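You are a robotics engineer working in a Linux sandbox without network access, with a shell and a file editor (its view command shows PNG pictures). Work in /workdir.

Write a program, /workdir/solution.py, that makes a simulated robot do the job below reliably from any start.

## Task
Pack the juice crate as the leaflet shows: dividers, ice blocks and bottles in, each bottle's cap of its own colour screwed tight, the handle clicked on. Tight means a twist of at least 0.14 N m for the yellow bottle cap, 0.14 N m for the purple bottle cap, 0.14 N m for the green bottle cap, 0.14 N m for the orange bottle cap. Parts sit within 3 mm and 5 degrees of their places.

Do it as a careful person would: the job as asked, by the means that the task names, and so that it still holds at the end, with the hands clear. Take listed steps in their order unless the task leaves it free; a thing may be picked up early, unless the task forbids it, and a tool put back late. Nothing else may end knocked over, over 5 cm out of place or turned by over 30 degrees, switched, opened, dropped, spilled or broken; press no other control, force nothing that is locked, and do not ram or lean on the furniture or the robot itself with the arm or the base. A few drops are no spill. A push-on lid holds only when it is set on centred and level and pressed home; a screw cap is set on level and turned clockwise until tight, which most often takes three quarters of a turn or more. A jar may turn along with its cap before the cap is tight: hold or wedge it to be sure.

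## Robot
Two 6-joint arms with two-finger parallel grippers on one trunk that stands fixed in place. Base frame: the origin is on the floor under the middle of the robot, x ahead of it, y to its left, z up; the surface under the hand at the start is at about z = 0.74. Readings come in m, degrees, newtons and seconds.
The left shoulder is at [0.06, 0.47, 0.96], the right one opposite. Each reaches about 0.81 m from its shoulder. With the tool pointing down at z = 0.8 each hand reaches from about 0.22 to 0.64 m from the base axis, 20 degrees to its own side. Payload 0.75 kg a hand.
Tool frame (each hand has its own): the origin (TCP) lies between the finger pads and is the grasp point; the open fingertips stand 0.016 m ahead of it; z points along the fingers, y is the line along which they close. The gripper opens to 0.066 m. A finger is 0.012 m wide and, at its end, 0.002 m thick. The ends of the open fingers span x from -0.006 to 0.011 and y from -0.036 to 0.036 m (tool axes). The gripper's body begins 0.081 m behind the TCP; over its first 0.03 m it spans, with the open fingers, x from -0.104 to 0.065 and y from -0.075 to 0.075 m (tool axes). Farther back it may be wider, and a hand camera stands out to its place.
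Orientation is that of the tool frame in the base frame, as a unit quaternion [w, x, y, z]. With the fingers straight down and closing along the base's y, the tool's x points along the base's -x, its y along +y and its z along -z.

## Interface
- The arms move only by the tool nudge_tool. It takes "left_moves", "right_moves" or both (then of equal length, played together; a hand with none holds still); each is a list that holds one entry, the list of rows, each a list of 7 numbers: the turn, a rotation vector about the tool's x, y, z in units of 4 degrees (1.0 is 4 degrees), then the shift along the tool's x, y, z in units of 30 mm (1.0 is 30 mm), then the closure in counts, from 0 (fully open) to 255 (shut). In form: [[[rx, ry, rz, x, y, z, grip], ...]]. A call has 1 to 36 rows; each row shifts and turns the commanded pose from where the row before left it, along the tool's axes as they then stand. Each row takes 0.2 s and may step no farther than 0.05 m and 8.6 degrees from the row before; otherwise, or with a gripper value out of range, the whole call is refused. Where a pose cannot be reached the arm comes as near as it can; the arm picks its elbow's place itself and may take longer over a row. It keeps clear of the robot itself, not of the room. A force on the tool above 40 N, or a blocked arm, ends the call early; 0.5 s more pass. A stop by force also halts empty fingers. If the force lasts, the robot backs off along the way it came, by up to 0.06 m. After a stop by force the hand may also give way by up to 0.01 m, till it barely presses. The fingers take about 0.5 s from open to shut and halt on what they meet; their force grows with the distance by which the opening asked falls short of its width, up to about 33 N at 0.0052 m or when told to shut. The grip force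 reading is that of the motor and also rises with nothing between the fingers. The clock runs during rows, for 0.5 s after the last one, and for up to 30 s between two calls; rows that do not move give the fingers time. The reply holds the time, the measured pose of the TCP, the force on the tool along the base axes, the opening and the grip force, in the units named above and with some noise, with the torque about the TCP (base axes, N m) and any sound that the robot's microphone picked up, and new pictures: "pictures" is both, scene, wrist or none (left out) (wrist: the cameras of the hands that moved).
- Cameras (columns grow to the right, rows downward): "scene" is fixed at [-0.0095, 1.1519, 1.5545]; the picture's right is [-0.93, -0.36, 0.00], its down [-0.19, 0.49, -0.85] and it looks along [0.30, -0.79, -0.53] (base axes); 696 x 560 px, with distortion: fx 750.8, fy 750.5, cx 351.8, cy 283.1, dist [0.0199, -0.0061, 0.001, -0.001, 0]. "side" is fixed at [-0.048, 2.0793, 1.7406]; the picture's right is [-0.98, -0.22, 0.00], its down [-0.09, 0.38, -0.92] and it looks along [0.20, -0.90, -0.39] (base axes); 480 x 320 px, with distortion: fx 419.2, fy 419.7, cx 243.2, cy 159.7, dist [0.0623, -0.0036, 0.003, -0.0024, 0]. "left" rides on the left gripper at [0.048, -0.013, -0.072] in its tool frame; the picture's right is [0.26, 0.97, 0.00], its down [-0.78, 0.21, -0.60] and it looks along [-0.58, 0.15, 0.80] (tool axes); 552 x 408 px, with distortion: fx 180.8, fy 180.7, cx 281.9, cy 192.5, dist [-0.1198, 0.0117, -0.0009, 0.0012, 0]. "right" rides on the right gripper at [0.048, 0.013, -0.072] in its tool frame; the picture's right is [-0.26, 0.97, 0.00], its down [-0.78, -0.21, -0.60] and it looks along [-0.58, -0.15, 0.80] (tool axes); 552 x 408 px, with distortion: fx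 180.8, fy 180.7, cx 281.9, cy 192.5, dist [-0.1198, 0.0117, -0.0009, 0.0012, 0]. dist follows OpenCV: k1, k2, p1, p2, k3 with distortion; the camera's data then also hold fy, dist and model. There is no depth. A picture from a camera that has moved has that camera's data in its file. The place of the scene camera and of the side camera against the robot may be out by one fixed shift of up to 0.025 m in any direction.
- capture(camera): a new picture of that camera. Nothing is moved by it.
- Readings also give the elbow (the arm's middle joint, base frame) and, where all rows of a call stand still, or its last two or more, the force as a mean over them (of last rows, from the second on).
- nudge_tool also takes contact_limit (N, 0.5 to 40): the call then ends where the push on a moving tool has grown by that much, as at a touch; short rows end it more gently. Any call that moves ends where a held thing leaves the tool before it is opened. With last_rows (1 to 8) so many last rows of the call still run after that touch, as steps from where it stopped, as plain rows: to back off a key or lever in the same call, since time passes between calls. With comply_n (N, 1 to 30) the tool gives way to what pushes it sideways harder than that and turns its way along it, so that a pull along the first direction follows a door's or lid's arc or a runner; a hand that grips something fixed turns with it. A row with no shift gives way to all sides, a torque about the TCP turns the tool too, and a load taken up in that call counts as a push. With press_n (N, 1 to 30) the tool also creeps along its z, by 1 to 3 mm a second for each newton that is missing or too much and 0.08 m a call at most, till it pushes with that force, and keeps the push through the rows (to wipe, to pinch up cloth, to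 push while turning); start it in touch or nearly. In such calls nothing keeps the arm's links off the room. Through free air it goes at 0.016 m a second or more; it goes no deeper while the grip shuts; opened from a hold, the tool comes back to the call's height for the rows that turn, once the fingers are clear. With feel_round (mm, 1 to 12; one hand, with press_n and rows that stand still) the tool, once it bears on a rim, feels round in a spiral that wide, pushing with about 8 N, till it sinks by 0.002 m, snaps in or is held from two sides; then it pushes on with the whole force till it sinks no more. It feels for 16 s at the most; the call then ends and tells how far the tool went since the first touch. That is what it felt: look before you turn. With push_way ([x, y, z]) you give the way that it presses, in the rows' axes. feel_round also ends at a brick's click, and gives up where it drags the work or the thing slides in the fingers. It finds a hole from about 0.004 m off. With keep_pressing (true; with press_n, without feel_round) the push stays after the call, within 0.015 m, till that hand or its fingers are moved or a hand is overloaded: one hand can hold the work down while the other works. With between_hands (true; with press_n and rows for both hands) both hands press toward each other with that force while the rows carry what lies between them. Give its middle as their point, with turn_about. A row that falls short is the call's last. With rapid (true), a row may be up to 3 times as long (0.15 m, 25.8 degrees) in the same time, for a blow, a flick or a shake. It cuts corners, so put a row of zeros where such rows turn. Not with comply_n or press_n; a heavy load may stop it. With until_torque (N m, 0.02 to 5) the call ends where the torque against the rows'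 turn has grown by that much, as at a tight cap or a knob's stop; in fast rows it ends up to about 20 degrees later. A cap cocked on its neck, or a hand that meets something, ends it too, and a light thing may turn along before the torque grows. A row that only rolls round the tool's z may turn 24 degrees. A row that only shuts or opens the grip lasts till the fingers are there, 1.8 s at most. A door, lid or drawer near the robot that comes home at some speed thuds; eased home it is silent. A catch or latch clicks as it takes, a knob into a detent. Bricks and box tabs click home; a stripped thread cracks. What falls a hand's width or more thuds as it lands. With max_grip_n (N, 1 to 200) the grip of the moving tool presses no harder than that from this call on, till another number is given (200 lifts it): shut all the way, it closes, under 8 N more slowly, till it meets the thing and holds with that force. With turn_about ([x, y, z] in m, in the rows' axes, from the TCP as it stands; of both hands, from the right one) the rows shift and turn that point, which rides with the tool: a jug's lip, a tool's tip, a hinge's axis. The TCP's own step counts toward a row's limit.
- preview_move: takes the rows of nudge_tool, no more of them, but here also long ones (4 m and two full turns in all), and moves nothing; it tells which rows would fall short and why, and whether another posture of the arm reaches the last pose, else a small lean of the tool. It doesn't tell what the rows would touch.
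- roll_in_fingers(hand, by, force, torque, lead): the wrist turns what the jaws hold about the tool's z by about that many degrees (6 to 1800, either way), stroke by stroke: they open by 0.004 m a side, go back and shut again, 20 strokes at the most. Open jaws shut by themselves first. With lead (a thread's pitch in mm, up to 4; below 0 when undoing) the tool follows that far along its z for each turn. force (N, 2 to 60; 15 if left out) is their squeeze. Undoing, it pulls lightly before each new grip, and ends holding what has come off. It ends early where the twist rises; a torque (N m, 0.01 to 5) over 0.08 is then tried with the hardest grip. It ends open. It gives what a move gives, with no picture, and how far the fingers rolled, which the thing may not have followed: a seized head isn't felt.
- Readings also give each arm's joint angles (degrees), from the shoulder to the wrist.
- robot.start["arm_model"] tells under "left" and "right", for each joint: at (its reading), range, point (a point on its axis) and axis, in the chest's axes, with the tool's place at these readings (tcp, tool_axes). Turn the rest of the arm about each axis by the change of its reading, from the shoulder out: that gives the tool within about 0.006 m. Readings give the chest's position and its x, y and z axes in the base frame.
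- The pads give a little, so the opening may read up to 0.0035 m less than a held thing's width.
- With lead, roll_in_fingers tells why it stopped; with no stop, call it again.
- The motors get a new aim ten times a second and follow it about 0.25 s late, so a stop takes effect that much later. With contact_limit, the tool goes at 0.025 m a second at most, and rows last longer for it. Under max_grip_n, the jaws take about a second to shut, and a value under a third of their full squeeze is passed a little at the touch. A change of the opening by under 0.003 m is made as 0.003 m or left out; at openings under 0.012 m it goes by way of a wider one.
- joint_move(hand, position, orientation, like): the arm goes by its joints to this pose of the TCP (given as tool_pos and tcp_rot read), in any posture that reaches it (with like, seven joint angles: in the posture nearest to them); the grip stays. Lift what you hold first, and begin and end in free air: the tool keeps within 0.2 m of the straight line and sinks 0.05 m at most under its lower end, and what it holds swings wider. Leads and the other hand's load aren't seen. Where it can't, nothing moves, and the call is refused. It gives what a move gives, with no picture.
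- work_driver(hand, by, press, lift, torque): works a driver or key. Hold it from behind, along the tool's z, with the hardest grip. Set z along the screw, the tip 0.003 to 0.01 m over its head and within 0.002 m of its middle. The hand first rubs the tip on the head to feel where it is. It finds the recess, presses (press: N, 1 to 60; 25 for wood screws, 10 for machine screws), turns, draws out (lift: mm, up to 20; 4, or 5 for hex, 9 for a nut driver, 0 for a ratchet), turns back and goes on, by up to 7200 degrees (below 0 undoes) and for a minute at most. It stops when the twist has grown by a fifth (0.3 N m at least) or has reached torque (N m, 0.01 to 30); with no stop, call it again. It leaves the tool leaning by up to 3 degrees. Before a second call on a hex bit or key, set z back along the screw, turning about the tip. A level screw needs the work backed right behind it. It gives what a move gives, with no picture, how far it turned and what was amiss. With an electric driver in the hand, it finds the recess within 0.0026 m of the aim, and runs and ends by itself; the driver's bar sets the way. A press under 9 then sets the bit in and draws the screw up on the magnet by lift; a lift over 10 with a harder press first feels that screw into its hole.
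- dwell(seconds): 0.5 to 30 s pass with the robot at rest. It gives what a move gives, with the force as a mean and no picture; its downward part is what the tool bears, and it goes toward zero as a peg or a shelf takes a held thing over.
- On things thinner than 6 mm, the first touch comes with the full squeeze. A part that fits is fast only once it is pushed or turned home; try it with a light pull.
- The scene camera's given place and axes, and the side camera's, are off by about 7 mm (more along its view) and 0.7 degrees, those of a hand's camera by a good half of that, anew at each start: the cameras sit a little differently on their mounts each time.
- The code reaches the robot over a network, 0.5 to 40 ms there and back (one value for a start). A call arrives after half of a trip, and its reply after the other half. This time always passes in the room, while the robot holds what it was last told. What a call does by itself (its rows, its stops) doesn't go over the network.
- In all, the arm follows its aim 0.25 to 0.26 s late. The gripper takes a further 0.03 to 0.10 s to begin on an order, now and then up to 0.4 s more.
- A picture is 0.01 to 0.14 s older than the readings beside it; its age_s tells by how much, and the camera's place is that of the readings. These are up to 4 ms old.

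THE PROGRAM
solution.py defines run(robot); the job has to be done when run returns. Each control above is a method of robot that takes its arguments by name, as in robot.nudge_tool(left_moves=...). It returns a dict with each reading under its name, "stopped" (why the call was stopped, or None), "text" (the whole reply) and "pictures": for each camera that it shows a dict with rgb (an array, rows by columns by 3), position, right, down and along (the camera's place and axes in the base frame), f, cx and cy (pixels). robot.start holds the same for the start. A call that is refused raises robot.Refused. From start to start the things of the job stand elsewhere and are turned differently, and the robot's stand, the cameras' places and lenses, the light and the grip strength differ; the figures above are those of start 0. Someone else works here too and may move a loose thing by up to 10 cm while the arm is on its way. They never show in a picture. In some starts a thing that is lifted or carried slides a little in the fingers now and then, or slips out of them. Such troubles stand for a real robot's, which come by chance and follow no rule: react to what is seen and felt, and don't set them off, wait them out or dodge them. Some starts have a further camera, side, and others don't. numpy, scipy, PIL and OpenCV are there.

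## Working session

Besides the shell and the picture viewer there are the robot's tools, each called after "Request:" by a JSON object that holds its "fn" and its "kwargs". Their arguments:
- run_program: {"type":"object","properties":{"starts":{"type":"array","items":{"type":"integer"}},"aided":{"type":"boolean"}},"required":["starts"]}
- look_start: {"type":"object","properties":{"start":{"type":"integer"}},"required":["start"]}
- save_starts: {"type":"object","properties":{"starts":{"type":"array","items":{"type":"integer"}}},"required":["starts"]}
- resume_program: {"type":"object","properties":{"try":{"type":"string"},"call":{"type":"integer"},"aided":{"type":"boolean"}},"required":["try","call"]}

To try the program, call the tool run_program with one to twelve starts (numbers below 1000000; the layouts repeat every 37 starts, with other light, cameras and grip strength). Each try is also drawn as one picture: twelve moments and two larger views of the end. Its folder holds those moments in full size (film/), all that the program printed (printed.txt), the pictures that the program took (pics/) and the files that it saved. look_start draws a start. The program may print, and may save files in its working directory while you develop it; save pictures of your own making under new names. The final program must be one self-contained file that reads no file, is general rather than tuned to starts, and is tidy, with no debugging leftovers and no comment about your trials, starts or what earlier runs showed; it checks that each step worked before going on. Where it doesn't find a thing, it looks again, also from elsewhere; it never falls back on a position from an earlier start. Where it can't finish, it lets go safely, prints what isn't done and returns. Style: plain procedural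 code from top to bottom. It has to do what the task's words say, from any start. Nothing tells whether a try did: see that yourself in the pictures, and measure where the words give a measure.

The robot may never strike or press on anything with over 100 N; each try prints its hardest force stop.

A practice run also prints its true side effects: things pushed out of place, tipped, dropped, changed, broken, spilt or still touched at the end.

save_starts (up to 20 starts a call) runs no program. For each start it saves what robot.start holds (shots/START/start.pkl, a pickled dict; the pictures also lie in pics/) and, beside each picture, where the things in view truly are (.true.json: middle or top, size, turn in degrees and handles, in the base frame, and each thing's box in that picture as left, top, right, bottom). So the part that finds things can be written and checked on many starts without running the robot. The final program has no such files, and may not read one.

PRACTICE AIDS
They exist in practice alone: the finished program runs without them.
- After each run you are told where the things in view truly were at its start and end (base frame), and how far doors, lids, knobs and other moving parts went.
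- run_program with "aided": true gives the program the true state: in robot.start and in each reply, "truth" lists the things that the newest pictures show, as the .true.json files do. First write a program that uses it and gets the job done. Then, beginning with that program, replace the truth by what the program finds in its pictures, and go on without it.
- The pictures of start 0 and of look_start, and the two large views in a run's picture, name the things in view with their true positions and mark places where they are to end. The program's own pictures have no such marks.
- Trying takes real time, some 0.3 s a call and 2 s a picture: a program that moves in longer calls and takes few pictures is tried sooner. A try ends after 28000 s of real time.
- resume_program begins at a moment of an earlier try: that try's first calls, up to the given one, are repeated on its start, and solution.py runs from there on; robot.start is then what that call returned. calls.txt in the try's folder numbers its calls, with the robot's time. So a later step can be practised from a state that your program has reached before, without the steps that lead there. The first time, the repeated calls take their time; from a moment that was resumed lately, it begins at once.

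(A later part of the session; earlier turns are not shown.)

```bash
cd /workdir/dev; cat src/80_run.py src/70_job.py
```

```text
# ---------------------------------------------------------------- from start to end

def back_off(hand):
    """Open fingers that hold nothing loose, and lift the hand from among the things."""
    if not hand['held'] and hand['opening'] == 0:
        set_grip(hand, min(hand['width'] + 0.009, OPENING))
    if hand['pose'][2, 3] < TABLE + 0.16:
        rise(hand, HOVER)


def put_away(hand):
    """Put what a hand holds back into the rack, or on a free spot of the table."""
    thing, rack = hand['held'], THINGS['rack']
    clear_the_way(hand)
    if 'slot' not in thing:
        return put_down(hand, best_target(hand, *free_spots(thing)))
    search(rack)
    target = best_target(hand, [rack['pose'] @ thing['slot'] @ standing(0, 0, yaw, 0) for yaw in (0, 180)])
    seat = inverse(rack['pose']) @ target
    observe(hand, travel(hand, raised(tool_for(thing, target), headroom(thing, target)), True), rack)
    lower_in(hand, rack, seat)
    move(hand, [hand['pose']])
    let_go(hand, rack['pose'] @ seat, rack, IN_RACK, IN_RACK / 25)


def free_hands():
    for hand in HANDS.values():
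        back_off(hand)
        if hand['held']:
            put_away(hand)


def persist(step, *arguments):
    """Do a step, with the crate at hand. Where it goes wrong, free the hands, look again, and begin it anew."""
    reason, WORLD['failures'] = None, []
    for attempt in range(6):
        try:
            if attempt:
                free_hands()
            for thing in loose_parts():
                look_for(thing)
            bring_crate_near()
            clear_round_crate()
            bring_crate_near()
            return step(*arguments)
        except (Trouble, WORLD['robot'].Refused) as trouble:
            note('TROUBLE', trouble)
            reason = trouble
    raise Trouble(reason)


def withdraw():
    """Leave the hands empty and clear, each on its own side."""
    for hand in HANDS.values():
        try:
            back_off(hand)
            if hand['held']:
                put_away(hand)
            travel(hand, lookout(hand, *LOOKOUTS[-1]))
        except (Trouble, WORLD['robot'].Refused):
            if hand['held']:
                lowered = raised(hand['pose'], TABLE - hand['held']['pose'][2, 3])
                follow(hand, line(hand['pose'], lowered, 0.005), contact_limit=12)
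            set_grip(hand, OPENING)
            follow(hand, line(hand['pose'], raised(hand['pose'], HOVER), 0.012))


def run(robot):
    set_up(robot)
    steps = [('put the %s in' % thing['name'], pack, thing) for thing in THINGS.values()
             if thing['kind'] in ('short', 'long', 'ice', 'bottle')]
    steps.insert(3, ('push the rack back', return_rack, THINGS['rack']))
    steps += [('screw the %s cap tight' % colour, close_bottle, colour) for colour in JUICES]
    steps += [('set the %s bottle straight' % colour, check_bottle, colour) for colour in JUICES]
    steps.append(('click the handle on', click_on, THINGS['handle']))
    try:
        survey()
        while steps:
            note('STEP', steps[0][0]); checkpoint(str(len(WORLD['robot'].log) - 1))
            persist(*steps[0][1:])
            steps.pop(0)
    except Exception as trouble:
        note('STOP', traceback.format_exc()[-1500:])
        print('Stopped, as %s. Not done: %s.' % (trouble, ', '.join(step[0] for step in steps)))
    withdraw()


# ---------------------------------------------------------------- the job

# For each kind, in millimetres: the height over its seat at which it enters, how well it is to be lined up there, and
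# how far over and beside its seat it may seem to rest. Last, after how many misses the other hand comes to watch.
FITS = dict(short=(58, 1.2, 3, 2, 3), long=(58, 1.2, 3, 2, 3), slot=(15.5, 1.2, 4, 3, 3), ice=(58, 2, 3.5, 1.5, 1),
            bottle=(58, 2, 3.5, 3.5, 1), cap=(8.6, 1.2, 3, 1.5, 3), handle=(14, 1.2, 7, 4, 0))


def crate_effort(where):
    """How awkward the work is with the crate at a pose. It is easiest close by, with a long side to the robot."""
    tools = np.array([[where @ pose((x, y, 0.155), pointing(heading, 0)) for heading in range(0, 360, 90)]
                      for x, y in CELLS.values()])
    screwing = np.min([effort(hand, tools).min(1) for hand in HANDS.values()], 0).sum()
    return (screwing + 60 * max(where[0, 3] - 0.35, 0) + (abs(where[1, 3] - 0.01) / 0.015) ** 2
            + min(abs(wrap(yaw_of(where) - 82, 180)) / 18, 1.7) ** 2)


def crate_places(width):
    """Poses for the crate, well on the table and up to a width from the middle."""
    corners = lattice((-93, 93), (-65, 65), [0])
    places = [standing(x, 0.01 + y, yaw_of(THINGS['crate']['pose']) + change) for x in np.arange(0.29, 0.45, 0.015)
              for y in np.linspace(-width, width, 7) for change in range(-120, 121, 15)]
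    return [place for place in places if apply(place, corners)[:, 0].min() > WORLD['edge'] + 0.005]


def bring_crate_near():
    """Draw the crate to where both hands can work on it from above."""
    crate = THINGS['crate']
    search(crate)
    if crate_effort(crate['pose']) < WORLD['effort_allowed']:
        return
    targets = crate_places(0.045)
    costs = [5 * crate_effort(target) + apart(target, crate['pose'])[1] / 20 for target in targets]
    slide(crate, crate, targets, costs)
    WORLD['effort_allowed'] = min(crate_effort(crate['pose']), 12) + 4
    note('crate effort', crate_effort(crate['pose']), WORLD['edge'], crate['pose'][:2, 3] * 1e3, yaw_of(crate['pose']))


def clear_round_crate():
    """Take away caps that lie close to the crate, if need be after drawing the crate off."""
    crate = THINGS['crate']
    for cap in caps_beside(crate, crate['pose']):
        if best_plan(cap, *free_spots(cap)) is None:
            targets = [target for target in crate_places(0.11) if not caps_beside(crate, target)]
            slide(crate, crate, targets, [np.dot(apart(target, crate['pose']), (30, 0.1)) for target in targets])
        set_aside(cap)


def bring_rack_near():
    """Draw the rack nearer, by one of its dividers, if another is out of reach."""
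    rack = THINGS['rack']
    search(rack)
    dividers = [thing for thing in THINGS.values() if thing['parent'] is rack]
    shifts = np.arange(-0.105, 0.106, 0.015)
    targets = [rack['pose'] @ pose((0, shift, 0)) for shift in shifts]
    costs = 30 * np.abs(shifts) + 2 * (np.abs(shifts) > 0.001)
    for divider in dividers:
        seats = [THINGS['crate']['pose'] @ seat for seat in seats_for(divider)]
        plans = [best_plan(divider, seats, start=target @ divider['local']) for target in targets]
        costs += [plan['cost'] if plan else np.inf for plan in plans]
    if np.isfinite(costs.min()) and abs(shifts[costs.argmin()]) > 0.001:
        way = np.sign(shifts[costs.argmin()])
        nearest = max(dividers, key=lambda divider: way * divider['local'][1, 3])
        slide(rack, nearest, targets, np.where(shifts * way > 0.001, costs, np.inf))


def return_rack(rack):
    """Push the empty rack back to its place with both fingertips."""
    for _ in range(5):
        if rack['home'] is None:
            return
        search(rack)
        shift = (inverse(rack['pose']) @ rack['home'])[1, 3]
        if abs(shift) < 0.025:
            return
        way = np.sign(shift)
        tool = pose((0, -way * 0.0623, 0.009), pointing(way * 90, 20)) @ pose((0.0015, 0, -FINGERTIP))
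        start, end = (rack['pose'] @ pose((0, offset, 0)) @ tool for offset in (-way * 0.008, shift - way * 0.005))
        hand = min(HANDS.values(), key=lambda hand: np.linalg.norm(hand['shoulder'] - start[:3, 3]))
        blockers = crowding(apply(start, hand_points(OPENING))[None], obstacles(rack))[1][0]
        note('return rack', shift, [b['name'] for b in blockers])
        if blockers:
            set_aside(blockers[0], [zone(start)])
            continue
        clear_the_way(hand)
        hand['opening'] = OPENING
        observe(hand, travel(hand, raised(start, 0.03), True))
        move(hand, within_reach(hand, line(hand['pose'], start, 0.008) + line(start, end, 0.008)), contact_limit=20)
        pushed = (inverse(rack['pose']) @ hand['pose'] @ inverse(tool))[1, 3]
        put(rack, rack['pose'] @ pose((0, way * max(way * pushed, 0), 0)), None, LOOSE * 4)
        observe(hand, move(hand, line(hand['pose'], raised(start, 0.05), 0.015), True))
    raise Trouble('the rack is not back in its place')


def plan_for(thing, base, seats):
    """A plan for bringing a thing to one of its seats on a base, after clearing what stands in the way."""
    fetched = False
    for _ in range(8):
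        search(thing)
        search(base)
        if has_fallen(thing):
            set_aside(thing)
            continue
        plan = best_plan(thing, [base['pose'] @ seat for seat in seats])
        note('plan', thing['name'], plan and (plan['hand']['name'], round(plan['cost'], 1), round(180 - tilt_of(plan['hold']['tool'])), [b['name'] for b in plan['blockers']]))
        if plan and plan['blockers']:
            set_aside(plan['blockers'][0], zones_of(thing, plan))
        elif can_set_aside(thing) and not fetched and (plan is None or plan['cost'] > 5):
            set_aside(thing)
            fetched = True
        elif plan:
            return plan['hand'], plan['hold'], inverse(base['pose']) @ plan['target']
        else:
            break
    raise Trouble('there is no way to bring the %s to its place' % thing['name'])


def misfit(thing, where):
    """How far, at most, the foot of a thing lies beside its place at a pose."""
    foot = thing['shape']['points'][thing['shape']['points'][:, 2] < 0.004]
    return np.linalg.norm((apply(thing['pose'], foot) - apply(where, foot))[:, :2], axis=1).max()


def offset(thing, base, seat):
    """How a thing lies against its seat: the turn in degrees and the shift."""
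    twist = twist_of(inverse(base['pose'] @ seat) @ thing['pose'])
    return np.r_[np.degrees(twist[:3]), twist[3:]]


def line_up(hand, base, seat, height, tolerance):
    """Hold a thing at a height over its seat, till a picture shows it there."""
    thing = hand['held']
    for attempt in range(6):
        if is_lost(base):
            raise Trouble('the %s is not where it was' % base['name'])
        target = base['pose'] @ seat
        goal = raised(tool_for(thing, target), height)
        note('line up', misfit(thing, target) * 1e3, offset(thing, base, seat) * ([1] * 3 + [1e3] * 3), thing['support'], base['support'])
        if attempt and misfit(thing, target) < tolerance * (1 + attempt / 5):
            return
        if misfit(thing, target) > 0.004:
            move(hand, line(hand['pose'], raised(goal, max(hand['pose'][2, 3] - goal[2, 3], 0)), 0.01))
        for _ in range(5):
            move(hand, line(hand['pose'], goal, 0.012))
            if misfit(thing, target) < tolerance * 0.8 and abs(goal[2, 3] - hand['pose'][2, 3]) < 0.002:
                break
        observe_held(hand)
    raise Trouble('the %s does not come into line' % thing['name'])


def lower_in(hand, base, seat):
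    """Lower a thing into its seat. Where it catches, lift it and aim anew, in the end with the other hand watching."""
    thing, height = hand['held'], np.inf
    entry, tolerance, short, play = np.array(FITS['slot' if base['kind'] == 'rack' else thing['kind']][:4]) * 1e-3
    for attempt in range(9):
        outside = height > entry - 0.004
        if outside and attempt >= FITS[thing['kind']][4] and not other_hand(hand)['watching']:
            post_watch(hand, raised(base['pose'] @ seat, entry + 0.006))
            observe_held(hand)
        if outside:
            line_up(hand, base, seat, entry + 0.006, tolerance)
        goal = tool_for(thing, base['pose'] @ seat)
        first = raised(goal, entry - 0.006 if outside else height + 0.003)
        tools = line(hand['pose'], first, 0.002) + line(first, raised(goal, -0.007), 0.005)
        reply = move(hand, tools, True, touching=True, contact_limit=6 if outside else 8 + 2 * attempt)
        loosen(lineage(base)[-1], LOOSE / 4)
        observe_held(hand, reply)
        height = offset(thing, base, seat)[5]
        note('lowered', offset(thing, base, seat) * ([1] * 3 + [1e3] * 3), force_of(hand), bool(reply['stopped']), thing['support'])
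        if height < short and (attempt > 4 or np.linalg.norm(offset(thing, base, seat)[3:5]) < play):
            return
    raise Trouble('the %s does not go in' % thing['name'])


def bring_over(thing, base, seats):
    """Pick a thing up and carry it over one of its seats."""
    hand, hold, seat = plan_for(thing, base, seats)
    take(hand, thing, hold)
    target = base['pose'] @ seat
    observe(hand, travel(hand, raised(tool_for(thing, target), headroom(thing, target)), True), base)
    if apart(target, base['pose'] @ seat)[0] > 0.02:
        raise Trouble('the %s is not where it was' % base['name'])
    return hand, seat


def hold_from_above(thing):
    """The hand that comes most easily straight down round a thing in the crate, and its hold."""
    holds = [dict(hold, tool=hold['tool'] @ pose((PAD[0], 0, 0.001))) for hold in holds_of(thing)
             if tilt_of(hold['tool']) > 179 and hold['cost'] == 0]
    tools = thing['pose'] @ np.array([hold['tool'] for hold in holds])
    crowded = hand_cost(tools, holds, 0.009, obstacles(thing))[0]
    costs = {name: effort(hand, tools) + crowded + (arm_joints(hand, tools)[:, 5] / 60) ** 2
             for name, hand in HANDS.items()}
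    name = min(costs, key=lambda name: costs[name].min())
    if not np.isfinite(costs[name].min()):
        raise Trouble('the %s is out of reach' % thing['name'])
    return HANDS[name], holds[costs[name].argmin()]


def square_up(thing, part, seat):
    """Shift and turn a thing in its cell, by a part of it, till it stands square in the middle."""
    crate = THINGS['crate']
    for attempt in range(6):
        distance, angle = apart(crate['pose'] @ seat, thing['pose'])
        note('square', thing['name'], offset(thing, crate, seat) * ([1] * 3 + [1e3] * 3), thing['support'])
        if distance < 0.0014 + 0.00025 * attempt and angle < 2.2 + 0.4 * attempt:
            return
        hand, hold = hold_from_above(part)
        reach_for(hand, part, hold)
        set_grip(hand, 0)
        goal = crate['pose'] @ seat @ inverse(thing['pose']) @ hand['pose']
        move(hand, line(hand['pose'], goal))
        settle(hand, goal, 0.001, 1)
        set_grip(hand, hand['width'] + 0.011)
        put(thing, crate['pose'] @ seat, crate, IN_CELL)
        observe(hand, rise(hand, HOVER, True), part)
    raise Trouble('the %s does not stand square' % thing['name'])


def is_on(thing, seat):
    """Whether a thing is down on a seat in the crate, but for the play that it has there."""
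    crate, play = THINGS['crate'], 1 if 'slot' in thing else 2
    distance, angle = apart(crate['pose'] @ seat, thing['pose'])
    return thing['parent'] is crate and not missed(thing) and distance < 0.0025 * play and angle < 4.5 * play


def put_in(thing):
    crate = THINGS['crate']
    if thing['parent'] is THINGS['rack']:
        bring_rack_near()
    hand, seat = bring_over(thing, crate, seats_for(thing))
    lower_in(hand, crate, seat)
    move(hand, [hand['pose']])
    if 'slot' in thing:
        let_go(hand, crate['pose'] @ seat, crate, spread((0.3, 0.5, 0.2), (0.4, 0.3, 1)), RESTING / 4)
    else:
        where = crate['pose'] @ upright(inverse(crate['pose']) @ thing['pose'], FLOOR)
        let_go(hand, where, crate, IN_CELL)
    note('PACKED', thing['name'], offset(thing, crate, seat) * ([1] * 3 + [1e3] * 3), thing['support'], thing['expected'])


def pack(thing):
    """Put a divider, an ice block or a bottle into the crate, unless it is there already."""
    if thing['parent'] is not THINGS['crate'] or not any(is_on(thing, seat) for seat in seats_for(thing)):
        put_in(thing)
    seats = [seat for seat in seats_for(thing) if is_on(thing, seat)]
    if not seats:
        raise Trouble('the %s is not in its place' % thing['name'])
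    if thing['kind'] == 'ice':
        square_up(thing, thing, seats[0])
    thing['seat'] = seats[0]


# ---------------------------------------------------------------- the caps

PITCH, TWIST = 3, 0.19


def set_cap_on(cap, bottle):
    """Set a cap level on the neck of its bottle."""
    hand, seat = bring_over(cap, bottle, [standing(0, 0, yaw, CAP_SET_ON) for yaw in range(0, 360, 30)])
    lower_in(hand, bottle, seat)
    move(hand, [hand['pose']])
    let_go(hand, bottle['pose'] @ seat, bottle, spread((2, 2, 0), (0.5, 0.5, 0.8)))
    note('SET ON', offset(cap, bottle, seat) * ([1] * 3 + [1e3] * 3), cap['support'])


def screw_tight(cap, bottle):
    """Turn a cap in short spells, as the hand strays over a long one. It is tight when it has come down its thread
    and the wrist has twice in a row felt the twist asked for."""
    stops = 0
    for _ in range(10):
        hand, hold = hold_from_above(cap)
        reach_for(hand, cap, hold)
        wrist = hand['joints'][5]
        reply = roll(hand, by=270, torque=TWIST, lead=PITCH)
        rolled = reply.get('fingers rolled', 0)
        note('rolled', rolled, reply.get('strokes'), reply['stopped'], reply.get('heard'), (hand['pose'][:3, 3] - cap['pose'][:3, 3]) * 1e3, wrist, hand['joints'][5], hand['width'])
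        height = max(cap['local'][2, 3] - rolled / 360 * PITCH * 1e-3, CAP_HOME)
        put(cap, bottle['pose'] @ pose((0, 0, height)), bottle, spread((1.5, 1.5, 0), (0.3, 0.3, 2)))
        loosen(bottle, spread((0, 0, 5), (1.5, 1.5, 0)))
        for thing in known():
            if thing['kind'] in ('ice', 'bottle'):
                loosen(thing, spread((0, 0, 0.5), (0.4, 0.4, 0)))
        rise(hand, HOVER)
        observe(hand, nudge(hand, [np.r_[UP * np.radians(wrist - hand['joints'][5]), 0, 0, 0]] + rest(1), True), cap)
        note('SCREWED', twist_of(cap['local']) * ([57.3] * 3 + [1e3] * 3), cap['support'])
        stops = 0 if 'torque' not in (reply['stopped'] or '') else stops + 1 if rolled < 50 else 1
        if stops > 1 and cap['local'][2, 3] < CAP_HOME + 0.0025:
            cap['seat'] = pose((0, 0, CAP_HOME))
            return
    raise Trouble('the %s is not tight' % cap['name'])


def close_bottle(colour):
    """A bottle turns along with its cap till it wedges in its cell. Turning it back takes next to no twist."""
    cap, bottle = THINGS[colour + ' cap'], THINGS[colour + ' bottle']
    if cap['parent'] is not bottle:
        set_cap_on(cap, bottle)
    if cap['seat'] is None:
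        screw_tight(cap, bottle)
    square_up(bottle, cap, bottle['seat'])


def check_bottle(colour):
    """A bottle that wedges in its cell shifts its neighbours, so each is measured once more from close by."""
    cap, bottle = THINGS[colour + ' cap'], THINGS[colour + ' bottle']
    hand, hold = hold_from_above(cap)
    clear_the_way(hand)
    hand['opening'] = OPENING
    reply = travel(hand, raised(cap['pose'] @ hold['tool'], HOVER), True)
    loosen(bottle, IN_CELL)
    observe(hand, reply, cap)
    if not seen(cap):
        raise Trouble('the %s cannot be made out' % cap['name'])
    square_up(bottle, cap, bottle['seat'])


# ---------------------------------------------------------------- the handle

PUSH = 29


def press_home(handle):
    """Press on the middle of the handle with shut fingertips, till it is heard to snap."""
    hand, hold = hold_from_above(handle)
    tool = pose((0, 0, 0.128), hold['tool'][:3, :3]) @ pose((-PAD[0], 0, -FINGERTIP))
    clear_the_way(hand)
    hand['opening'] = 0
    for _ in range(3):
        observe(hand, travel(hand, raised(handle['pose'] @ tool, 0.025), True))
        settle(hand, raised(handle['pose'] @ tool, 0.004), 0.002)
        nudge(hand, rest(15), press_n=PUSH)
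        note('pressed', force_of(hand), WORLD['snapped'], twist_of(inverse(handle['pose'] @ tool) @ hand['pose'])[3:] * 1e3)
        loosen(handle, spread((0.5, 0.5, 0), (0, 0, 2)))
        observe(hand, rise(hand, 2 * HOVER, True))
        note('HANDLE', WORLD['snapped'], handle['local'][2, 3] * 1e3, handle['support'], hand['pose'][2, 3])
        if WORLD['snapped']:
            return
    raise Trouble('the handle has not clicked on')


def click_on(handle):
    """Set the handle on its pegs and press it home."""
    crate = THINGS['crate']
    hand, seat = bring_over(handle, crate, seats_for(handle))
    WORLD['snapped'] = False
    lower_in(hand, crate, seat)
    move(hand, [hand['pose']])
    let_go(hand, crate['pose'] @ seat, crate, spread((0.5, 0.5, 0.2), (0.3, 0.3, 3)))
    note('SET', WORLD['snapped'], offset(handle, crate, seat) * ([1] * 3 + [1e3] * 3), handle['support'])
    if missed(handle):
        lose(handle)
        raise Trouble('the handle has not stayed on its pegs')
    press_home(handle)
```

```bash
cd /workdir/dev; cat src/60_moves.py
```

```text
# ---------------------------------------------------------------- looking while at work

SLIDING = spread((0, 2, 0), (1.5, 0, 1.5))
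IN_HAND = SLIDING + spread((0.6, 0, 0.8), (0, 0.3, 0))


def observe(hand, reply=None, subject=None):
    """Take in a picture, and look in it for whatever is no longer where it was. The subject is measured afresh."""
    reply = reply or nudge(hand, rest(1), True)
    subject = subject and lineage(subject)[-1]
    if subject:
        loosen(subject, TUMBLED / 9 if has_fallen(subject) else LOOSE)
    view = view_of(hand, reply)
    covariance, errors = WORLD['covariance'].copy(), [other['errors'].copy() for other in HANDS.values()]
    places = [thing['local'] for thing in THINGS.values()]
    measure(view)
    gone = [thing for thing in loose_parts() if not is_lost(thing)
            and (missed(thing) or thing is subject and thing['expected'] > 12 and not seen(thing))]
    if gone:
        note('gone', [(thing['name'], '%.2f %.2f %.0f' % (thing['support'], thing['filled'], thing['expected'])) for thing in gone])
        WORLD['covariance'] = covariance
        for other, earlier in zip(HANDS.values(), errors):
            other['errors'] = earlier
        for thing, place in zip(THINGS.values(), places):
            thing.update(local=place, lost=thing['lost'] or any(thing is other for other in gone))
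        refresh()
        view = view_of(hand, reply)
        measure(view)
    for thing in loose_parts():
        if is_lost(thing) and detect(thing, [view]):
            measure(view)
            widen_depth(thing)
    if hand['held'] and not other_hand(hand)['watching']:
        recheck_hold(hand, view)
    return view


def in_hand(hand, covariance, where):
    """How a thing at a pose may shift and turn, for a covariance about the pads."""
    return respread(covariance, inverse(hand['pose'] @ pose(PAD)) @ where)


def recheck_hold(hand, view):
    """See whether what a hand holds has slid in the fingers."""
    thing = hand['held']
    starts = [raised(thing['pose'], -drop) for drop in ((0.002,) if thing['support'] > 0.7 else (0.002, 0.008, 0.015))]
    best = second_opinion(thing, view, starts, in_hand(hand, SLIDING * 9, thing['pose']))
    distance, angle = apart(best['pose'], thing['pose'])
    if best['sharpness'] > max(thing['sharpness'] + 0.07, 0.5) and (distance > 0.0015 or angle > 2):
        note('SLID', thing['name'], thing['sharpness'], best['sharpness'], twist_of(inverse(thing['pose']) @ best['pose']) * ([57.3] * 3 + [1e3] * 3))
        thing['local'] = inverse(hand['pose']) @ best['pose']
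        loosen(thing, in_hand(hand, SLIDING, thing['pose']))
        refresh()
        measure(view)


def other_hand(hand):
    return next(other for other in HANDS.values() if other is not hand)


def post_watch(hand, target):
    """Bring the other hand's camera to where it sees from the side what a hand will hold at a pose."""
    watcher, thing = other_hand(hand), hand['held']
    body = apply(target, outline(thing))
    middle = (body.mean(0) + body[np.linalg.norm(body - watcher['shoulder'], axis=1).argmin()]) / 2
    middle[2] = max(target[2, 3] - 0.02, TABLE + 0.05)
    tools = np.array([pose(middle, pointing(heading, tilt)) @ pose((-0.045, 0, -distance))
                      for heading in ALL_ROUND for tilt in (45, 55, 65) for distance in (0.12, 0.15, 0.18)])
    points = carried(tools, hand_points(OPENING))
    busy = np.vstack([body, apply(hand['pose'], hand_points(OPENING)), apply(tool_for(thing, target), HAND_BODY)])
    gaps = np.min([*(gap_to(other, points) for other in obstacles()), leaflet_gap(points) + 0.04,
                   stand_gap(points), points[..., 0].min(1) - 0.07,
                   [np.linalg.norm(some[:, None] - busy, axis=2).min() - 0.03 for some in points]], 0)
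    costs = (effort(watcher, tools) + np.where(gaps < 0.025, np.inf, 0)
             + 10 * np.linalg.norm(tools[:, :3, 3] - middle, axis=1)
             + 6 * (1 - np.abs(tools[:, :3, 2] @ hand['pose'][:3, 1]))
             + 20 * np.maximum(hand['side'] * (carried(tools, HAND_BODY)[..., 1].mean(1) - middle[1]) + 0.08, 0))
    for i in np.flatnonzero(np.isfinite(costs)):
        eye = apply(tools[i], watcher['mount'][:3, 3])
        costs[i] += 12 * np.mean(cast(eye, body[::3], obstacles())[0] < 1)
    note('watch', costs.min(), tools[costs.argmin()][:3, 3] * 1e3, tools[costs.argmin()][:3, 2])
    if np.isfinite(costs.min()):
        watcher['opening'] = OPENING
        travel(watcher, tools[costs.argmin()])
        watcher['watching'] = True


def observe_held(hand, reply=None):
    """Look at what a hand holds. If the other hand is watching, it tells how the thing has slid between the pads."""
    observe(hand, reply)
    if other_hand(hand)['watching']:
        loosen(hand['held'], in_hand(hand, SLIDING * 2, hand['held']['pose']))
        observe(other_hand(hand))


def look_for(thing):
    """Look for a thing that is lost, first from near where it was."""
    places = [(hand, lookout(hand, *place)) for hand in HANDS.values() if not hand['held'] for place in LOOKOUTS]
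    if thing['pose'] is not None:
        places.sort(key=lambda place: np.linalg.norm(apply(place[1], (-0.05, 0, 0.25)) - thing['pose'][:3, 3]))
    views = []
    for hand, tool in places:
        if not is_lost(thing):
            return
        clear_the_way(hand)
        views.append(observe(hand, travel(hand, tool, True)))
    if is_lost(thing) and detect(thing, views):
        widen_depth(thing)


def search(thing):
    look_for(lineage(thing)[-1])
    if is_lost(thing):
        raise Trouble('the %s is nowhere to be seen' % thing['name'])


# ---------------------------------------------------------------- taking and leaving things

def move(hand, tools, picture=False, **options):
    """Follow poses, and notice if what the hand holds slips out."""
    reply = follow(hand, tools, picture, 1, **options)
    check_hold(hand)
    return reply


def check_hold(hand):
    thing = hand['held']
    if thing and hand['width'] < hand['held_width'] - max(0.003, hand['held_width'] / 5):
        lose(thing)
        hand.update(held=None, load=0)
        note('SLIPPED', thing['name'], hand['pose'][:3, 3] * 1e3)
        raise Trouble('the %s has slipped out' % thing['name'])


def travel(hand, goal, picture=False):
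    hand['watching'] = False
    reply = move(hand, route(hand, goal), picture)
    if reply['stopped']:
        note(reply['stopped'])
        raise Trouble('the %s arm was stopped on its way' % hand['name'])
    return reply


def rise(hand, height, picture=False):
    return move(hand, within_reach(hand, line(hand['pose'], raised(hand['pose'], height), 0.012)), picture)


def clear_the_way(hand):
    """Take the other hand to its own side."""
    other = other_hand(hand)
    home = lookout(other, *LOOKOUTS[-1])
    if apart(other['pose'], home)[0] > 0.05:
        travel(other, home)


def reach_for(hand, thing, hold):
    """Bring the open fingers round a thing, once two pictures agree on where it is."""
    clear_the_way(hand)
    hand['opening'] = min(hold['width'] + 0.018, OPENING)
    planned, root = thing['pose'], lineage(thing)[-1]
    view = observe(hand, travel(hand, raised(planned @ hold['tool'], HOVER), True), thing)
    if not is_lost(thing):
        recheck_turn(thing, view)
    for _ in range(3):
        before = thing['pose']
        distance, angle = apart(planned, before)
        note('reach', thing['name'], hand['name'], 'support', thing['support'], thing['expected'], 'off', distance * 1e3, angle)
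        if is_lost(thing) or distance > 0.02 or angle > 12 and thing['kind'] != 'cap':
            raise Trouble('the %s is not where it was' % thing['name'])
        height = top_of(thing) + 0.01 - (before @ hold['tool'])[2, 3] + FINGERTIP
        above = raised(before @ hold['tool'], min(height, HOVER))
        observe(hand, move(hand, line(hand['pose'], above, 0.01), True), thing)
        if seen(thing) and apart(before, thing['pose'])[0] < 0.003:
            break
    else:
        lose(thing if seen(root) else root)
        raise failure(before @ hold['tool'], 'the %s cannot be made out' % thing['name'])
    goal = thing['pose'] @ hold['tool']
    settle(hand, pose((*goal[:2, 3], hand['pose'][2, 3]), goal[:3, :3]), 0.003, 2)
    for height in (0.01, 0.0015):
        reply = move(hand, line(hand['pose'], raised(goal, height), 0.008), contact_limit=20)
        if reply['stopped']:
            raise failure(goal, 'the fingers have met something beside the %s' % thing['name'])
    note('down', twist_of(inverse(goal) @ hand['pose'])[3:] * 1e3)
    settle(hand, goal, 0.0015, 3)
    if apart(hand['pose'], goal)[0] > 0.006:
        raise failure(goal, 'the fingers do not come round the %s' % thing['name'])


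def grip(hand, thing, hold):
    """Shut the fingers on a thing, and give the thing's pose as the pads have squared it."""
    set_grip(hand, 0)
    note('grip', hand['width'] * 1e3, twist_of(inverse(thing['pose'] @ hold['tool']) @ hand['pose'])[3:] * 1e3)
    if not -0.0045 < hand['width'] - hold['width'] < 0.003 or hand['width'] < 0.0015:
        set_grip(hand, min(hold['width'] + 0.018, OPENING))
        raise failure(hand['pose'], 'the fingers have missed the %s' % thing['name'])
    hand['held_width'] = hand['width']
    off = twist_of(inverse(thing['pose'] @ hold['tool']) @ hand['pose']) * (0, 1, 0, 1, 0, 1)
    return hand['pose'] @ inverse(hold['tool'] @ twisted(off))


def take(hand, thing, hold):
    """Pick a thing up and see how it sits in the fingers."""
    reach_for(hand, thing, hold)
    where = grip(hand, thing, hold)
    covariance = in_hand(hand, IN_HAND, where) + spread((0, 0, 3 * (thing['kind'] == 'bottle')), 0)
    put(thing, where, hand, covariance, in_hand(hand, SLIDING / 4, where) + covariance / 50)
    hand.update(held=thing, load=thing['mass'])
    observe(hand, rise(hand, 0.03, True))
    note('lifted', thing['support'], thing['expected'], twist_of(hold['tool'] @ thing['local']) * ([57.3] * 3 + [1e3] * 3))


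def tool_for(thing, where):
    """The tool pose that has a held thing at a pose."""
    return where @ inverse(thing['local'])


def let_go(hand, where, parent, covariance, wander=RESTING):
    """Open the fingers, leave the held thing at a pose, draw back and look."""
    thing = hand['held']
    hand.update(held=None, load=0)
    set_grip(hand, min(hand['held_width'] + 0.009, OPENING))
    put(thing, where, parent, covariance, wander)
    if thing['kind'] == 'handle' and not parent and tilt_of(hand['pose']) < 150:
        move(hand, line(hand['pose'], hand['pose'] @ pose((0, 0, -HOVER)), 0.012))
    return observe(hand, rise(hand, HOVER, True))


def put_down(hand, target):
    thing = hand['held']
    observe(hand, travel(hand, raised(tool_for(thing, target), 0.025), True))
    move(hand, line(hand['pose'], raised(tool_for(thing, target), -0.002), 0.005), contact_limit=12)
    note('put down', thing['name'], (thing['pose'][:3, 3] - target[:3, 3]) * 1e3, tilt_of(thing['pose']))
    if tilt_of(target) < 8:
        let_go(hand, upright(thing['pose']), None, LOOSE)
    else:
        let_go(hand, thing['pose'], None, TUMBLED / 4)


def set_aside(thing, avoid=(), depth=0):
    """Bring a thing to a free spot that is within easy reach."""
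    for _ in range(4):
        search(thing)
        plan = aside_plan(thing, avoid)
        if plan is None or depth > 2:
            break
        note('aside', thing['name'], plan['hand']['name'], plan['cost'], plan['target'][:2, 3], [b['name'] for b in plan['blockers']])
        if not plan['blockers']:
            take(plan['hand'], thing, plan['hold'])
            return put_down(plan['hand'], plan['target'])
        set_aside(plan['blockers'][0], [*avoid, *zones_of(thing, plan)], depth + 1)
    raise Trouble('there is no way to set the %s aside' % thing['name'])


def slide(thing, part, targets, costs):
    """Draw a thing over the table, by a part of it, to the best of the targets."""
    for _ in range(8):
        plan = best_slide(thing, part, targets, costs)
        if plan is None:
            break
        hand, target = plan['hand'], plan['target']
        note('slide', thing['name'], hand['name'], plan['cost'], target[:2, 3], yaw_of(thing['pose']), yaw_of(target), [b['name'] for b in plan['blockers']])
        blockers = plan['blockers'] + caps_beside(thing, target)
        if blockers:
            targets, costs = [target], [0]
            path = slide_path(thing['pose'], target)[::-2]
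            tool = inverse(thing['pose']) @ part['pose'] @ plan['hold']['tool']
            set_aside(blockers[0], [dict(thing, pose=step) for step in path] + [zone(step @ tool) for step in path])
            continue
        reach_for(hand, part, plan['hold'])
        if thing['home'] is None:
            thing['home'] = thing['pose']
        tool = inverse(grip(hand, part, plan['hold']) @ inverse(part['pose']) @ thing['pose']) @ hand['pose']
        move(hand, list(raised(slide_path(thing['pose'], target)[1:] @ tool, 0.001)))
        put(thing, upright(hand['pose'] @ inverse(tool)), None, LOOSE * 4)
        set_grip(hand, plan['hold']['width'] + 0.012)
        observe(hand, rise(hand, HOVER, True))
        note('slid', (thing['pose'][:2, 3] - target[:2, 3]) * 1e3, wrap(yaw_of(thing['pose']) - yaw_of(target)), thing['support'])
        return
    raise Trouble('there is no way to move the %s' % thing['name'])
```

```bash
cd /workdir/dev; cat src/50_plan.py
```

```text
# ---------------------------------------------------------------- keeping clear

STAND_CORNER = (0.19, 0.85)    # the x of the front and the z of the top of the robot's stand


def lattice(xs, ys, zs):
    return np.stack(np.meshgrid(xs, ys, zs), -1).reshape(-1, 3) * 1e-3


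HAND_BODY = np.vstack([lattice((-34, 0, 34), np.linspace(-78, 78, 9), [-67]),
                       lattice((48, 68), (-30, 0, 30), (-63, -95)),
                       lattice((-55, -82, -110), (-34, 0, 34), (-85, -150)),
                       lattice((-42, 42), (-42, 42), (-160, -240))])


def hand_points(opening):
    """Points all over a hand, in the tool's frame."""
    points = [HAND_BODY]
    for z in (16, 8, 0, -9, -18, -27, -36, -45, -55):
        back, front, inner, outer = [np.interp(z, (-55, -36, 16), ends)
                                     for ends in ((-27, -21, -1.5), (26, 18, 8), (7, 5, 0), (26, 25, 2))]
        ys = opening * 500 + np.linspace(inner, outer, 2 + (z < -10))
        points.append(lattice((back, (back + front) / 2, front), np.r_[-ys, ys], [z]))
    return np.vstack(points)


def block_gaps(thing, points):
    """For each of a thing's upright blocks, how far points lie beside it and over it."""
    frame, blocks = upright(thing['pose'], thing['pose'][2, 3]), np.array(thing['blocks']) * 1e-3
    if tilt_of(thing['pose']) > 20:
        body = apply(thing['pose'], outline(thing))
        middle, size, yaw = cv2.minAreaRect(body[:, :2].astype(np.float32))
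        frame, blocks = standing(*middle, yaw, 0), [(0, 0, size[0] / 2, size[1] / 2, 0, body[:, 2].max())]
    local = apply(inverse(frame), points)
    for x, y, half_length, half_width, radius, top in blocks:
        along = np.abs(local[..., 0] - x) - half_length + radius
        across = np.abs(local[..., 1] - y) - half_width + radius
        aside = np.hypot(np.maximum(along, 0), np.maximum(across, 0)) + np.minimum(np.maximum(along, across), 0)
        yield aside - radius, local[..., 2] - top


def gap_to(thing, points):
    """How far each set of points stays from a thing."""
    return np.min([np.maximum(aside, over).min(-1) for aside, over in block_gaps(thing, points)], 0)


def stand_gap(points):
    """How far each set of points stays from the robot's stand."""
    return np.max(points[..., ::2] - STAND_CORNER, -1).min(-1)


def leaflet_gap(points):
    """How far each set of points stays from the space behind the parts, where the leaflet may lean."""
    depth = np.interp(points[..., 1], GRID[0, :, 1], WORLD['depth'])
    return (depth + 0.45 * (points[..., 2] - TABLE) - points[..., 0]).min(-1)


def inland(points):
    """How far each set of points stays inside the part of the table that is known to be there."""
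    right, left = WORLD['sides']
    return np.min([points[..., 0] - WORLD['edge'] - 0.02, points[..., 1] - right, left - points[..., 1]], 0).min(-1)


def obstacles(without=None):
    """The things that stand about, but for one and all that rides on it."""
    return [thing for thing in known() if 'joints' not in lineage(thing)[-1] and not rides_on(thing, without)]


def zone(where):
    """A patch of the table that a hand will need."""
    return dict(kind='zone', pose=standing(*where[:2, 3], 0), blocks=[(0, 0, 85, 85, 85, 100)])


def can_set_aside(thing):
    return thing['parent'] is None and thing['kind'] not in ('crate', 'rack')


def caps_beside(thing, where):
    """Caps that would lie so close to the crate at a pose that they could not be taken once it is full."""
    return [cap for cap in obstacles(thing) if thing['kind'] == 'crate' and cap['kind'] == 'cap' and not is_lost(cap)
            and gap_to(dict(thing, pose=where), cap['pose'][None, :3, 3]) < 0.06]


def top_of(thing):
    return apply(thing['pose'], thing['shape']['points'])[:, 2].max()


def crowding(points, things):
    """The cost of having sets of points among things, and for each set the things that would have to go first."""
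    cost = (4 * ramp(leaflet_gap(points), 0, -0.02) + 2 * ramp(stand_gap(points), 0.02, 0)
            + np.where((leaflet_gap(points) < -0.035) | (stand_gap(points) < -0.002), np.inf, 0))
    blockers = [[] for _ in points]
    for thing in things:
        gap = gap_to(thing, points) - 0.004 * (thing['kind'] == 'crate')
        if can_set_aside(thing):
            cost += 1.5 * ramp(gap, 0.02, 0.005) + 4 * (gap < 0.005)
            for i in np.flatnonzero(gap < 0.005):
                blockers[i].append(thing)
        else:
            cost += ramp(gap, 0.008, 0.001) + np.where(gap < 0.001, np.inf, 0)
    return cost, blockers


def failure(tool, reason):
    """Trouble at a tool pose, which later plans are to keep away from."""
    WORLD['failures'].append(tool)
    return Trouble(reason)


def within_reach(hand, tools):
    """Tool poses, drawn in toward the shoulder as far as the arm needs."""
    tools = np.array(tools)
    wrists = tools[:, :3, 3] - HAND_LENGTH * tools[:, :3, 2] - hand['shoulder']
    allowed = np.sqrt(np.maximum(0.596 ** 2 - wrists[:, 2] ** 2, 0.01))
    excess = np.maximum(np.linalg.norm(wrists[:, :2], axis=1) - allowed, 0)
    tools[:, :2, 3] -= unit(wrists[:, :2]) * excess[:, None]
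    return tools


def lifted_clear(tools, points, margin):
    """Tool poses, each raised till the hand's points pass over the table and the things by a margin."""
    swept = carried(tools, points)
    lifts = [(margin - over - 2 * np.maximum(aside - margin, 0)).max(1)
             for thing in obstacles() for aside, over in block_gaps(thing, swept)]
    lifts = np.max([*lifts, TABLE + 0.025 - swept[..., 2].min(1), np.zeros(len(tools))], 0)
    return [raised(tool, lifts[max(i - 1, 0):i + 2].max()) for i, tool in enumerate(tools)]


def drop_risk(load):
    """How much harm a slip would do at each step of a way: from high up, on to a thing, or off the table."""
    height = load[..., 2].min(1) - TABLE
    beside = np.min([aside.min(1) for thing in obstacles() for aside, _ in block_gaps(thing, load)], 0)
    return 2 * height + 0.5 * ramp(beside, 0.03, 0) + (0.1 + 3 * height) * ramp(inland(load), 0.07, -0.02)


def courses(hand, goal):
    """Ways to a tool pose, with their costs: turning either way round, bowed aside with a load, or with each joint
    turning evenly, which always leads there but tilts the tool on the way."""
    start = hand['pose']
    sideways = np.cross(goal[:3, 3] - start[:3, 3], UP)
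    for spins, bow in product((0, -1, 1), (0, -0.15, 0.15, -0.35, 0.35) if hand['held'] else (0,)):
        course = np.array([start] + line(start, goal, 0.02, spins))
        course[:, :3, 3] += bow * np.outer(np.sin(np.linspace(0, np.pi, len(course))), sideways)
        if np.abs(np.diff(arm_joints(hand, within_reach(hand, course))[:, 5])).max() < 180:
            yield course, 0
    ends = arm_joints(hand, np.array([start, goal]))
    yield np.array([joint_frames(hand, joints)[-1] for joints in np.linspace(*ends, 30)]), 30


def route(hand, goal):
    """A way to a tool pose that keeps well clear. What the hand holds goes low, and round things if it can."""
    start, held = hand['pose'], hand['held']
    load = apply(held['local'], outline(held)) if held else np.zeros((0, 3))
    points = np.vstack([hand_points(max(hand['width'], hand['opening'])), load])
    now = np.clip(arm_joints(hand, start), LOWEST, HIGHEST)
    best, best_cost = None, np.inf
    for (course, cost), margin in product(courses(hand, goal), (0.028, 0.06)):
        if held:
            course[:, 2, 3] = min(start[2, 3], goal[2, 3])
        stops = [start, *lifted_clear(course, points, margin), goal]
        tools = [tool for before, after in zip(stops, stops[1:]) if max(apart(before, after)) > 1e-3
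                 for tool in line(before, after, 0.025)]
        tools = within_reach(hand, tools or [goal])
        joints = np.vstack([now, arm_joints(hand, tools)])
        if np.any((joints < LOWEST - 6) | (joints > HIGHEST + 6)) or np.abs(np.diff(joints, axis=0)).max() > 50:
            continue
        swept = carried(tools, points)
        gaps = np.min([*(gap_to(thing, swept) for thing in obstacles()), stand_gap(swept) + 0.015], 0)
        cost += np.sum(0.05 + ramp(gaps, 0.028, 0) ** 2 + 30 * ramp(gaps, 0.006, -0.01)
                       + ramp(leaflet_gap(swept), 0.01, -0.03) + (drop_risk(carried(tools, load)) if held else 0))
        if cost < best_cost:
            best, best_cost = tools, cost
    if best is None:
        raise failure(goal, 'the %s arm finds no way' % hand['name'])
    return list(best)


# ---------------------------------------------------------------- choosing how to take a thing

PAD = np.array([0.003, 0, 0.0095])
HOVER = 0.045
ALL_ROUND, LENGTHWISE, CROSSWISE = range(0, 360, 15), (0, 180), (90, 270)

# For each kind: where the pads may take it (mm), the headings of the tool, the width there (mm), and a cost.
HOLDS = dict(
    crate=[((x, y, 54), LENGTHWISE, 10, abs(x) / 60) for x in (-62, -45, -12, 0, 12, 45, 62) for y in (-59.6, 59.6)]
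    + [((x, y, 54), CROSSWISE, 10, 1.5) for x in (-88.2, 88.2) for y in (-34, 34)]
    + [((x, 0, 57), LENGTHWISE, 27.6, 1.5) for x in (-108, 108)],
    short=[((x, 0, 49), LENGTHWISE, 5.1, abs(x) / 20) for x in (-26, -12, 12, 26)],
    long=[((x, 0, 49), LENGTHWISE, 5.1, abs(x) / 20) for x in (-10, 0, 10)],
    ice=[((0, 0, 80), LENGTHWISE + CROSSWISE, 47, 0)],
    bottle=[((0, 0, 114), ALL_ROUND, 32, 0), ((0, 0, 75), LENGTHWISE + CROSSWISE, 48, 3)],
    cap=[((0, 0, 10.5), ALL_ROUND, 39.2, 0)],
    handle=[((x, 0, 117), LENGTHWISE, 21.6, abs(x) / 10) for x in (-15, 0, 15)]
    + [((x, 0, 65), CROSSWISE, 19.6, 8) for x in (-104, 104)])


def holds_of(thing):
    """The ways to take a thing: the tool's pose in the thing's frame, the width between the pads, and a cost."""
    tilts = {tilt: (tilt / 30) ** 2 for tilt in (0, 10, 20, 30, 38, 45, 51)}
    if has_fallen(thing):
        tilts = {side * tilt: 0 for side in (-1, 1) for tilt in (0, 20, 39, 45, 51, 70, 90)}
    holds = [dict(tool=pose(np.array(point) * 1e-3, pointing(heading, tilt)) @ pose(-PAD), width=width * 1e-3,
                  cost=cost + tilts[tilt] + 6 * (has_fallen(thing) and headings is ALL_ROUND))
             for point, headings, width, cost in HOLDS[thing['kind']] for heading in headings for tilt in tilts]
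    points = open_hands([hold['tool'] for hold in holds], holds, 0.008)
    inside = [np.all(points @ solid['normals'].T < solid['offsets'] + 0.001, -1).any(1)
              for solid in thing['shape']['solids']]
    return [hold for hold, meets in zip(holds, np.any(inside, 0)) if not meets]


def open_hands(tools, holds, room):
    """The points of a hand at each of these holds, with its fingers open by room a side."""
    hands = {width: hand_points(min(width + 2 * room, OPENING)) for width in {hold['width'] for hold in holds}}
    return np.array([apply(tool, hands[hold['width']]) for tool, hold in zip(tools, holds)])


def hand_cost(tools, holds, room, things):
    """The cost of a hand at each of these holds, and what is in its way. It shuns poses at which it has failed."""
    points = open_hands(tools, holds, room)
    cost, blockers = crowding(points, things)
    for failed in WORLD['failures']:
        distances = np.linalg.norm(carried(tools, HAND_BODY) - apply(failed, HAND_BODY), axis=2).max(1)
        cost += 3 * ramp(distances, 0.12, 0.04)
    return cost + np.where(points[..., 2].min(1) < TABLE + 0.0015, np.inf, 0), blockers


def headroom(thing, target):
    """How far over its target a thing clears all that stands near."""
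    body = apply(target, outline(thing)) * (1, 1, 0)
    tops = [top_of(other) for other in obstacles(thing) if gap_to(other, body) < 0.03]
    return max(max(tops, default=0) + 0.015 - target[2, 3], 0.03)


def best_plan(thing, targets, costs=None, start=None):
    """The best hand, hold and target for bringing a thing to one of the targets, or None."""
    holds = holds_of(thing)
    tools = np.array([hold['tool'] for hold in holds])
    picks = (thing['pose'] if start is None else start) @ tools
    taking, in_way = hand_cost(picks, holds, 0.008, obstacles(thing) if start is None else [])
    taking += [hold['cost'] for hold in holds]
    best = dict(cost=np.inf)
    for target, extra in zip(targets, np.zeros(len(targets)) if costs is None else costs):
        places, rise = target @ tools, headroom(thing, target)
        for hand in HANDS.values():
            cost = (taking + extra + effort(hand, picks) + effort(hand, places)
                    + (effort(hand, raised(picks, HOVER)) + effort(hand, raised(places, rise))) / 4)
            chosen = np.flatnonzero(cost < best['cost'])
            if len(chosen):
                leaving, beside = hand_cost(places[chosen], [holds[i] for i in chosen], 0.004, obstacles(thing))
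                i = np.argmin(cost[chosen] + leaving)
                if cost[chosen[i]] + leaving[i] < best['cost']:
                    best = dict(cost=cost[chosen[i]] + leaving[i], hand=hand, hold=holds[chosen[i]], target=target,
                                blockers=in_way[chosen[i]] + beside[i])
    return best if 'hand' in best else None


def best_target(hand, targets, costs=0):
    """The best of the targets for what a hand holds, as it holds it."""
    tools = np.array(targets).reshape(-1, 4, 4) @ inverse(hand['held']['local'])
    crowded, blockers = crowding(carried(tools, hand_points(hand['width'] + 0.008)), obstacles())
    costs = costs + effort(hand, tools) + crowded + [np.inf if things else 0 for things in blockers]
    if not np.isfinite(costs).any():
        raise Trouble('there is no place for the %s' % hand['held']['name'])
    return targets[costs.argmin()]


def free_spots(thing, avoid=(), stance=np.eye(4)):
    """Poses on the table where a thing stands, or has another stance, free and within easy reach, with their costs."""
    plan = GRID[::3, ::3].reshape(-1, 2)
    plan = plan[(inland(plan[:, None]) > 0) & (plan[:, 0] < 0.58)]
    shoulders = np.array([hand['shoulder'][:2] for hand in HANDS.values()])
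    distances = np.linalg.norm(plan[:, None] - shoulders, axis=2)
    body = np.unique(np.round(apply(stance, outline(thing)) * (100, 100, 0)) / 100, axis=0)
    rack = THINGS['rack']
    vacated = [] if rack['home'] is None else [dict(rack, pose=rack['home'])]
    things = [*obstacles(thing), *vacated, *avoid]
    spots, costs = [], []
    for yaw in yaw_of(thing['pose']) + np.arange(0, 360 if tilt_of(thing['pose']) > 8 else thing['period'], 30):
        points = apply(standing(0, 0, yaw), body) + np.c_[plan, np.zeros(len(plan))][:, None]
        gap = np.min([gap_to(other, points) - 0.04 * (other['kind'] == 'crate') for other in things], 0)
        common = (3 * ramp(gap, 0.07, 0.02) + np.where(gap < 0.015, np.inf, 0)
                  + 3 * np.linalg.norm(plan - thing['pose'][:2, 3], axis=1) + 1.5 * ramp(inland(points), 0.06, 0)
                  + np.where((inland(points) < 0) | (leaflet_gap(points) < 0.02), np.inf, 0))
        for distance in distances.T:
            cost = common + 3 * ramp(distance, 0.45, 0.6) + 3 * ramp(distance, 0.3, 0.2)
            for _ in range(3):
                i = cost.argmin()
                if np.isfinite(cost[i]):
                    spots.append(standing(*plan[i], yaw) @ stance)
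                    costs.append(cost[i])
                cost[np.linalg.norm(plan - plan[i], axis=1) < 0.07] = np.inf
    return spots, costs


def aside_plan(thing, avoid):
    """The best plan for standing a thing on a free spot. If it lies so that no hand can stand it up, the plan is to
    lay it down with its top toward a shoulder."""
    plan = best_plan(thing, *free_spots(thing, avoid))
    if plan or tilt_of(thing['pose']) < 80:
        return plan
    middle = apply(thing['pose'], outline(thing)).mean(0)
    spots, costs = free_spots(thing, avoid, inverse(standing(*middle[:2], 0)) @ thing['pose'])
    facing = [max(unit(hand['shoulder'] - spot[:3, 3]) @ spot[:3, 2] for hand in HANDS.values()) for spot in spots]
    return best_plan(thing, spots, costs + 4 * (1 - np.array(facing)))


def zones_of(thing, plan):
    """The patches of the table that the hand will need for a plan."""
    return [zone(where @ plan['hold']['tool'] @ pose((0, 0, -back)))
            for where in (thing['pose'], plan['target']) for back in (0, 0.12)]


def slide_path(start, end):
    """Poses of a thing that slides over the table. It is well under way before it turns."""
    yaw = wrap(yaw_of(end) - yaw_of(start))
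    shares = np.linspace(0, 1, 3 + int(max(apart(start, end)[0] / 0.015, abs(yaw) / 4)))
    return np.array([standing(*(start + share * (end - start))[:2, 3], yaw_of(start) + yaw * ramp(share, 0.2, 1))
                     for share in shares])


def best_slide(thing, part, targets, costs):
    """The best hand, hold on a part of it, and target for sliding a thing over the table, or None."""
    holds = holds_of(part)
    tools = inverse(thing['pose']) @ part['pose'] @ np.array([hold['tool'] for hold in holds])
    own = [other for other in known() if rides_on(other, thing) and other is not part]
    taking, in_way = hand_cost(thing['pose'] @ tools, holds, 0.008, obstacles(thing) + own)
    taking += [hold['cost'] for hold in holds]
    body, best = outline(thing), dict(cost=np.inf)
    for i in np.argsort(costs):
        if costs[i] >= best['cost']:
            break
        path = slide_path(thing['pose'], targets[i])
        swept = carried(path[1:], body).reshape(1, -1, 3)
        sweeping, touched = crowding(swept, obstacles(thing))
        for hand in HANDS.values():
            cost = (costs[i] + sweeping + taking + effort(hand, path[:, None] @ tools).max(0)
                    + effort(hand, raised(path[[0, -1], None] @ tools, HOVER)).sum(0) / 4)
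            for k in np.argsort(cost)[:6]:
                if cost[k] < best['cost']:
                    points = carried(path @ tools[k], hand_points(holds[k]['width'] + 0.008))
                    passing, beside = crowding(points.reshape(1, -1, 3), obstacles(thing))
                    if cost[k] + passing[0] < best['cost']:
                        best = dict(cost=cost[k] + passing[0], hand=hand, hold=holds[k], target=targets[i],
                                    blockers=in_way[k] + touched[0] + beside[0])
    return best if 'hand' in best else None
```

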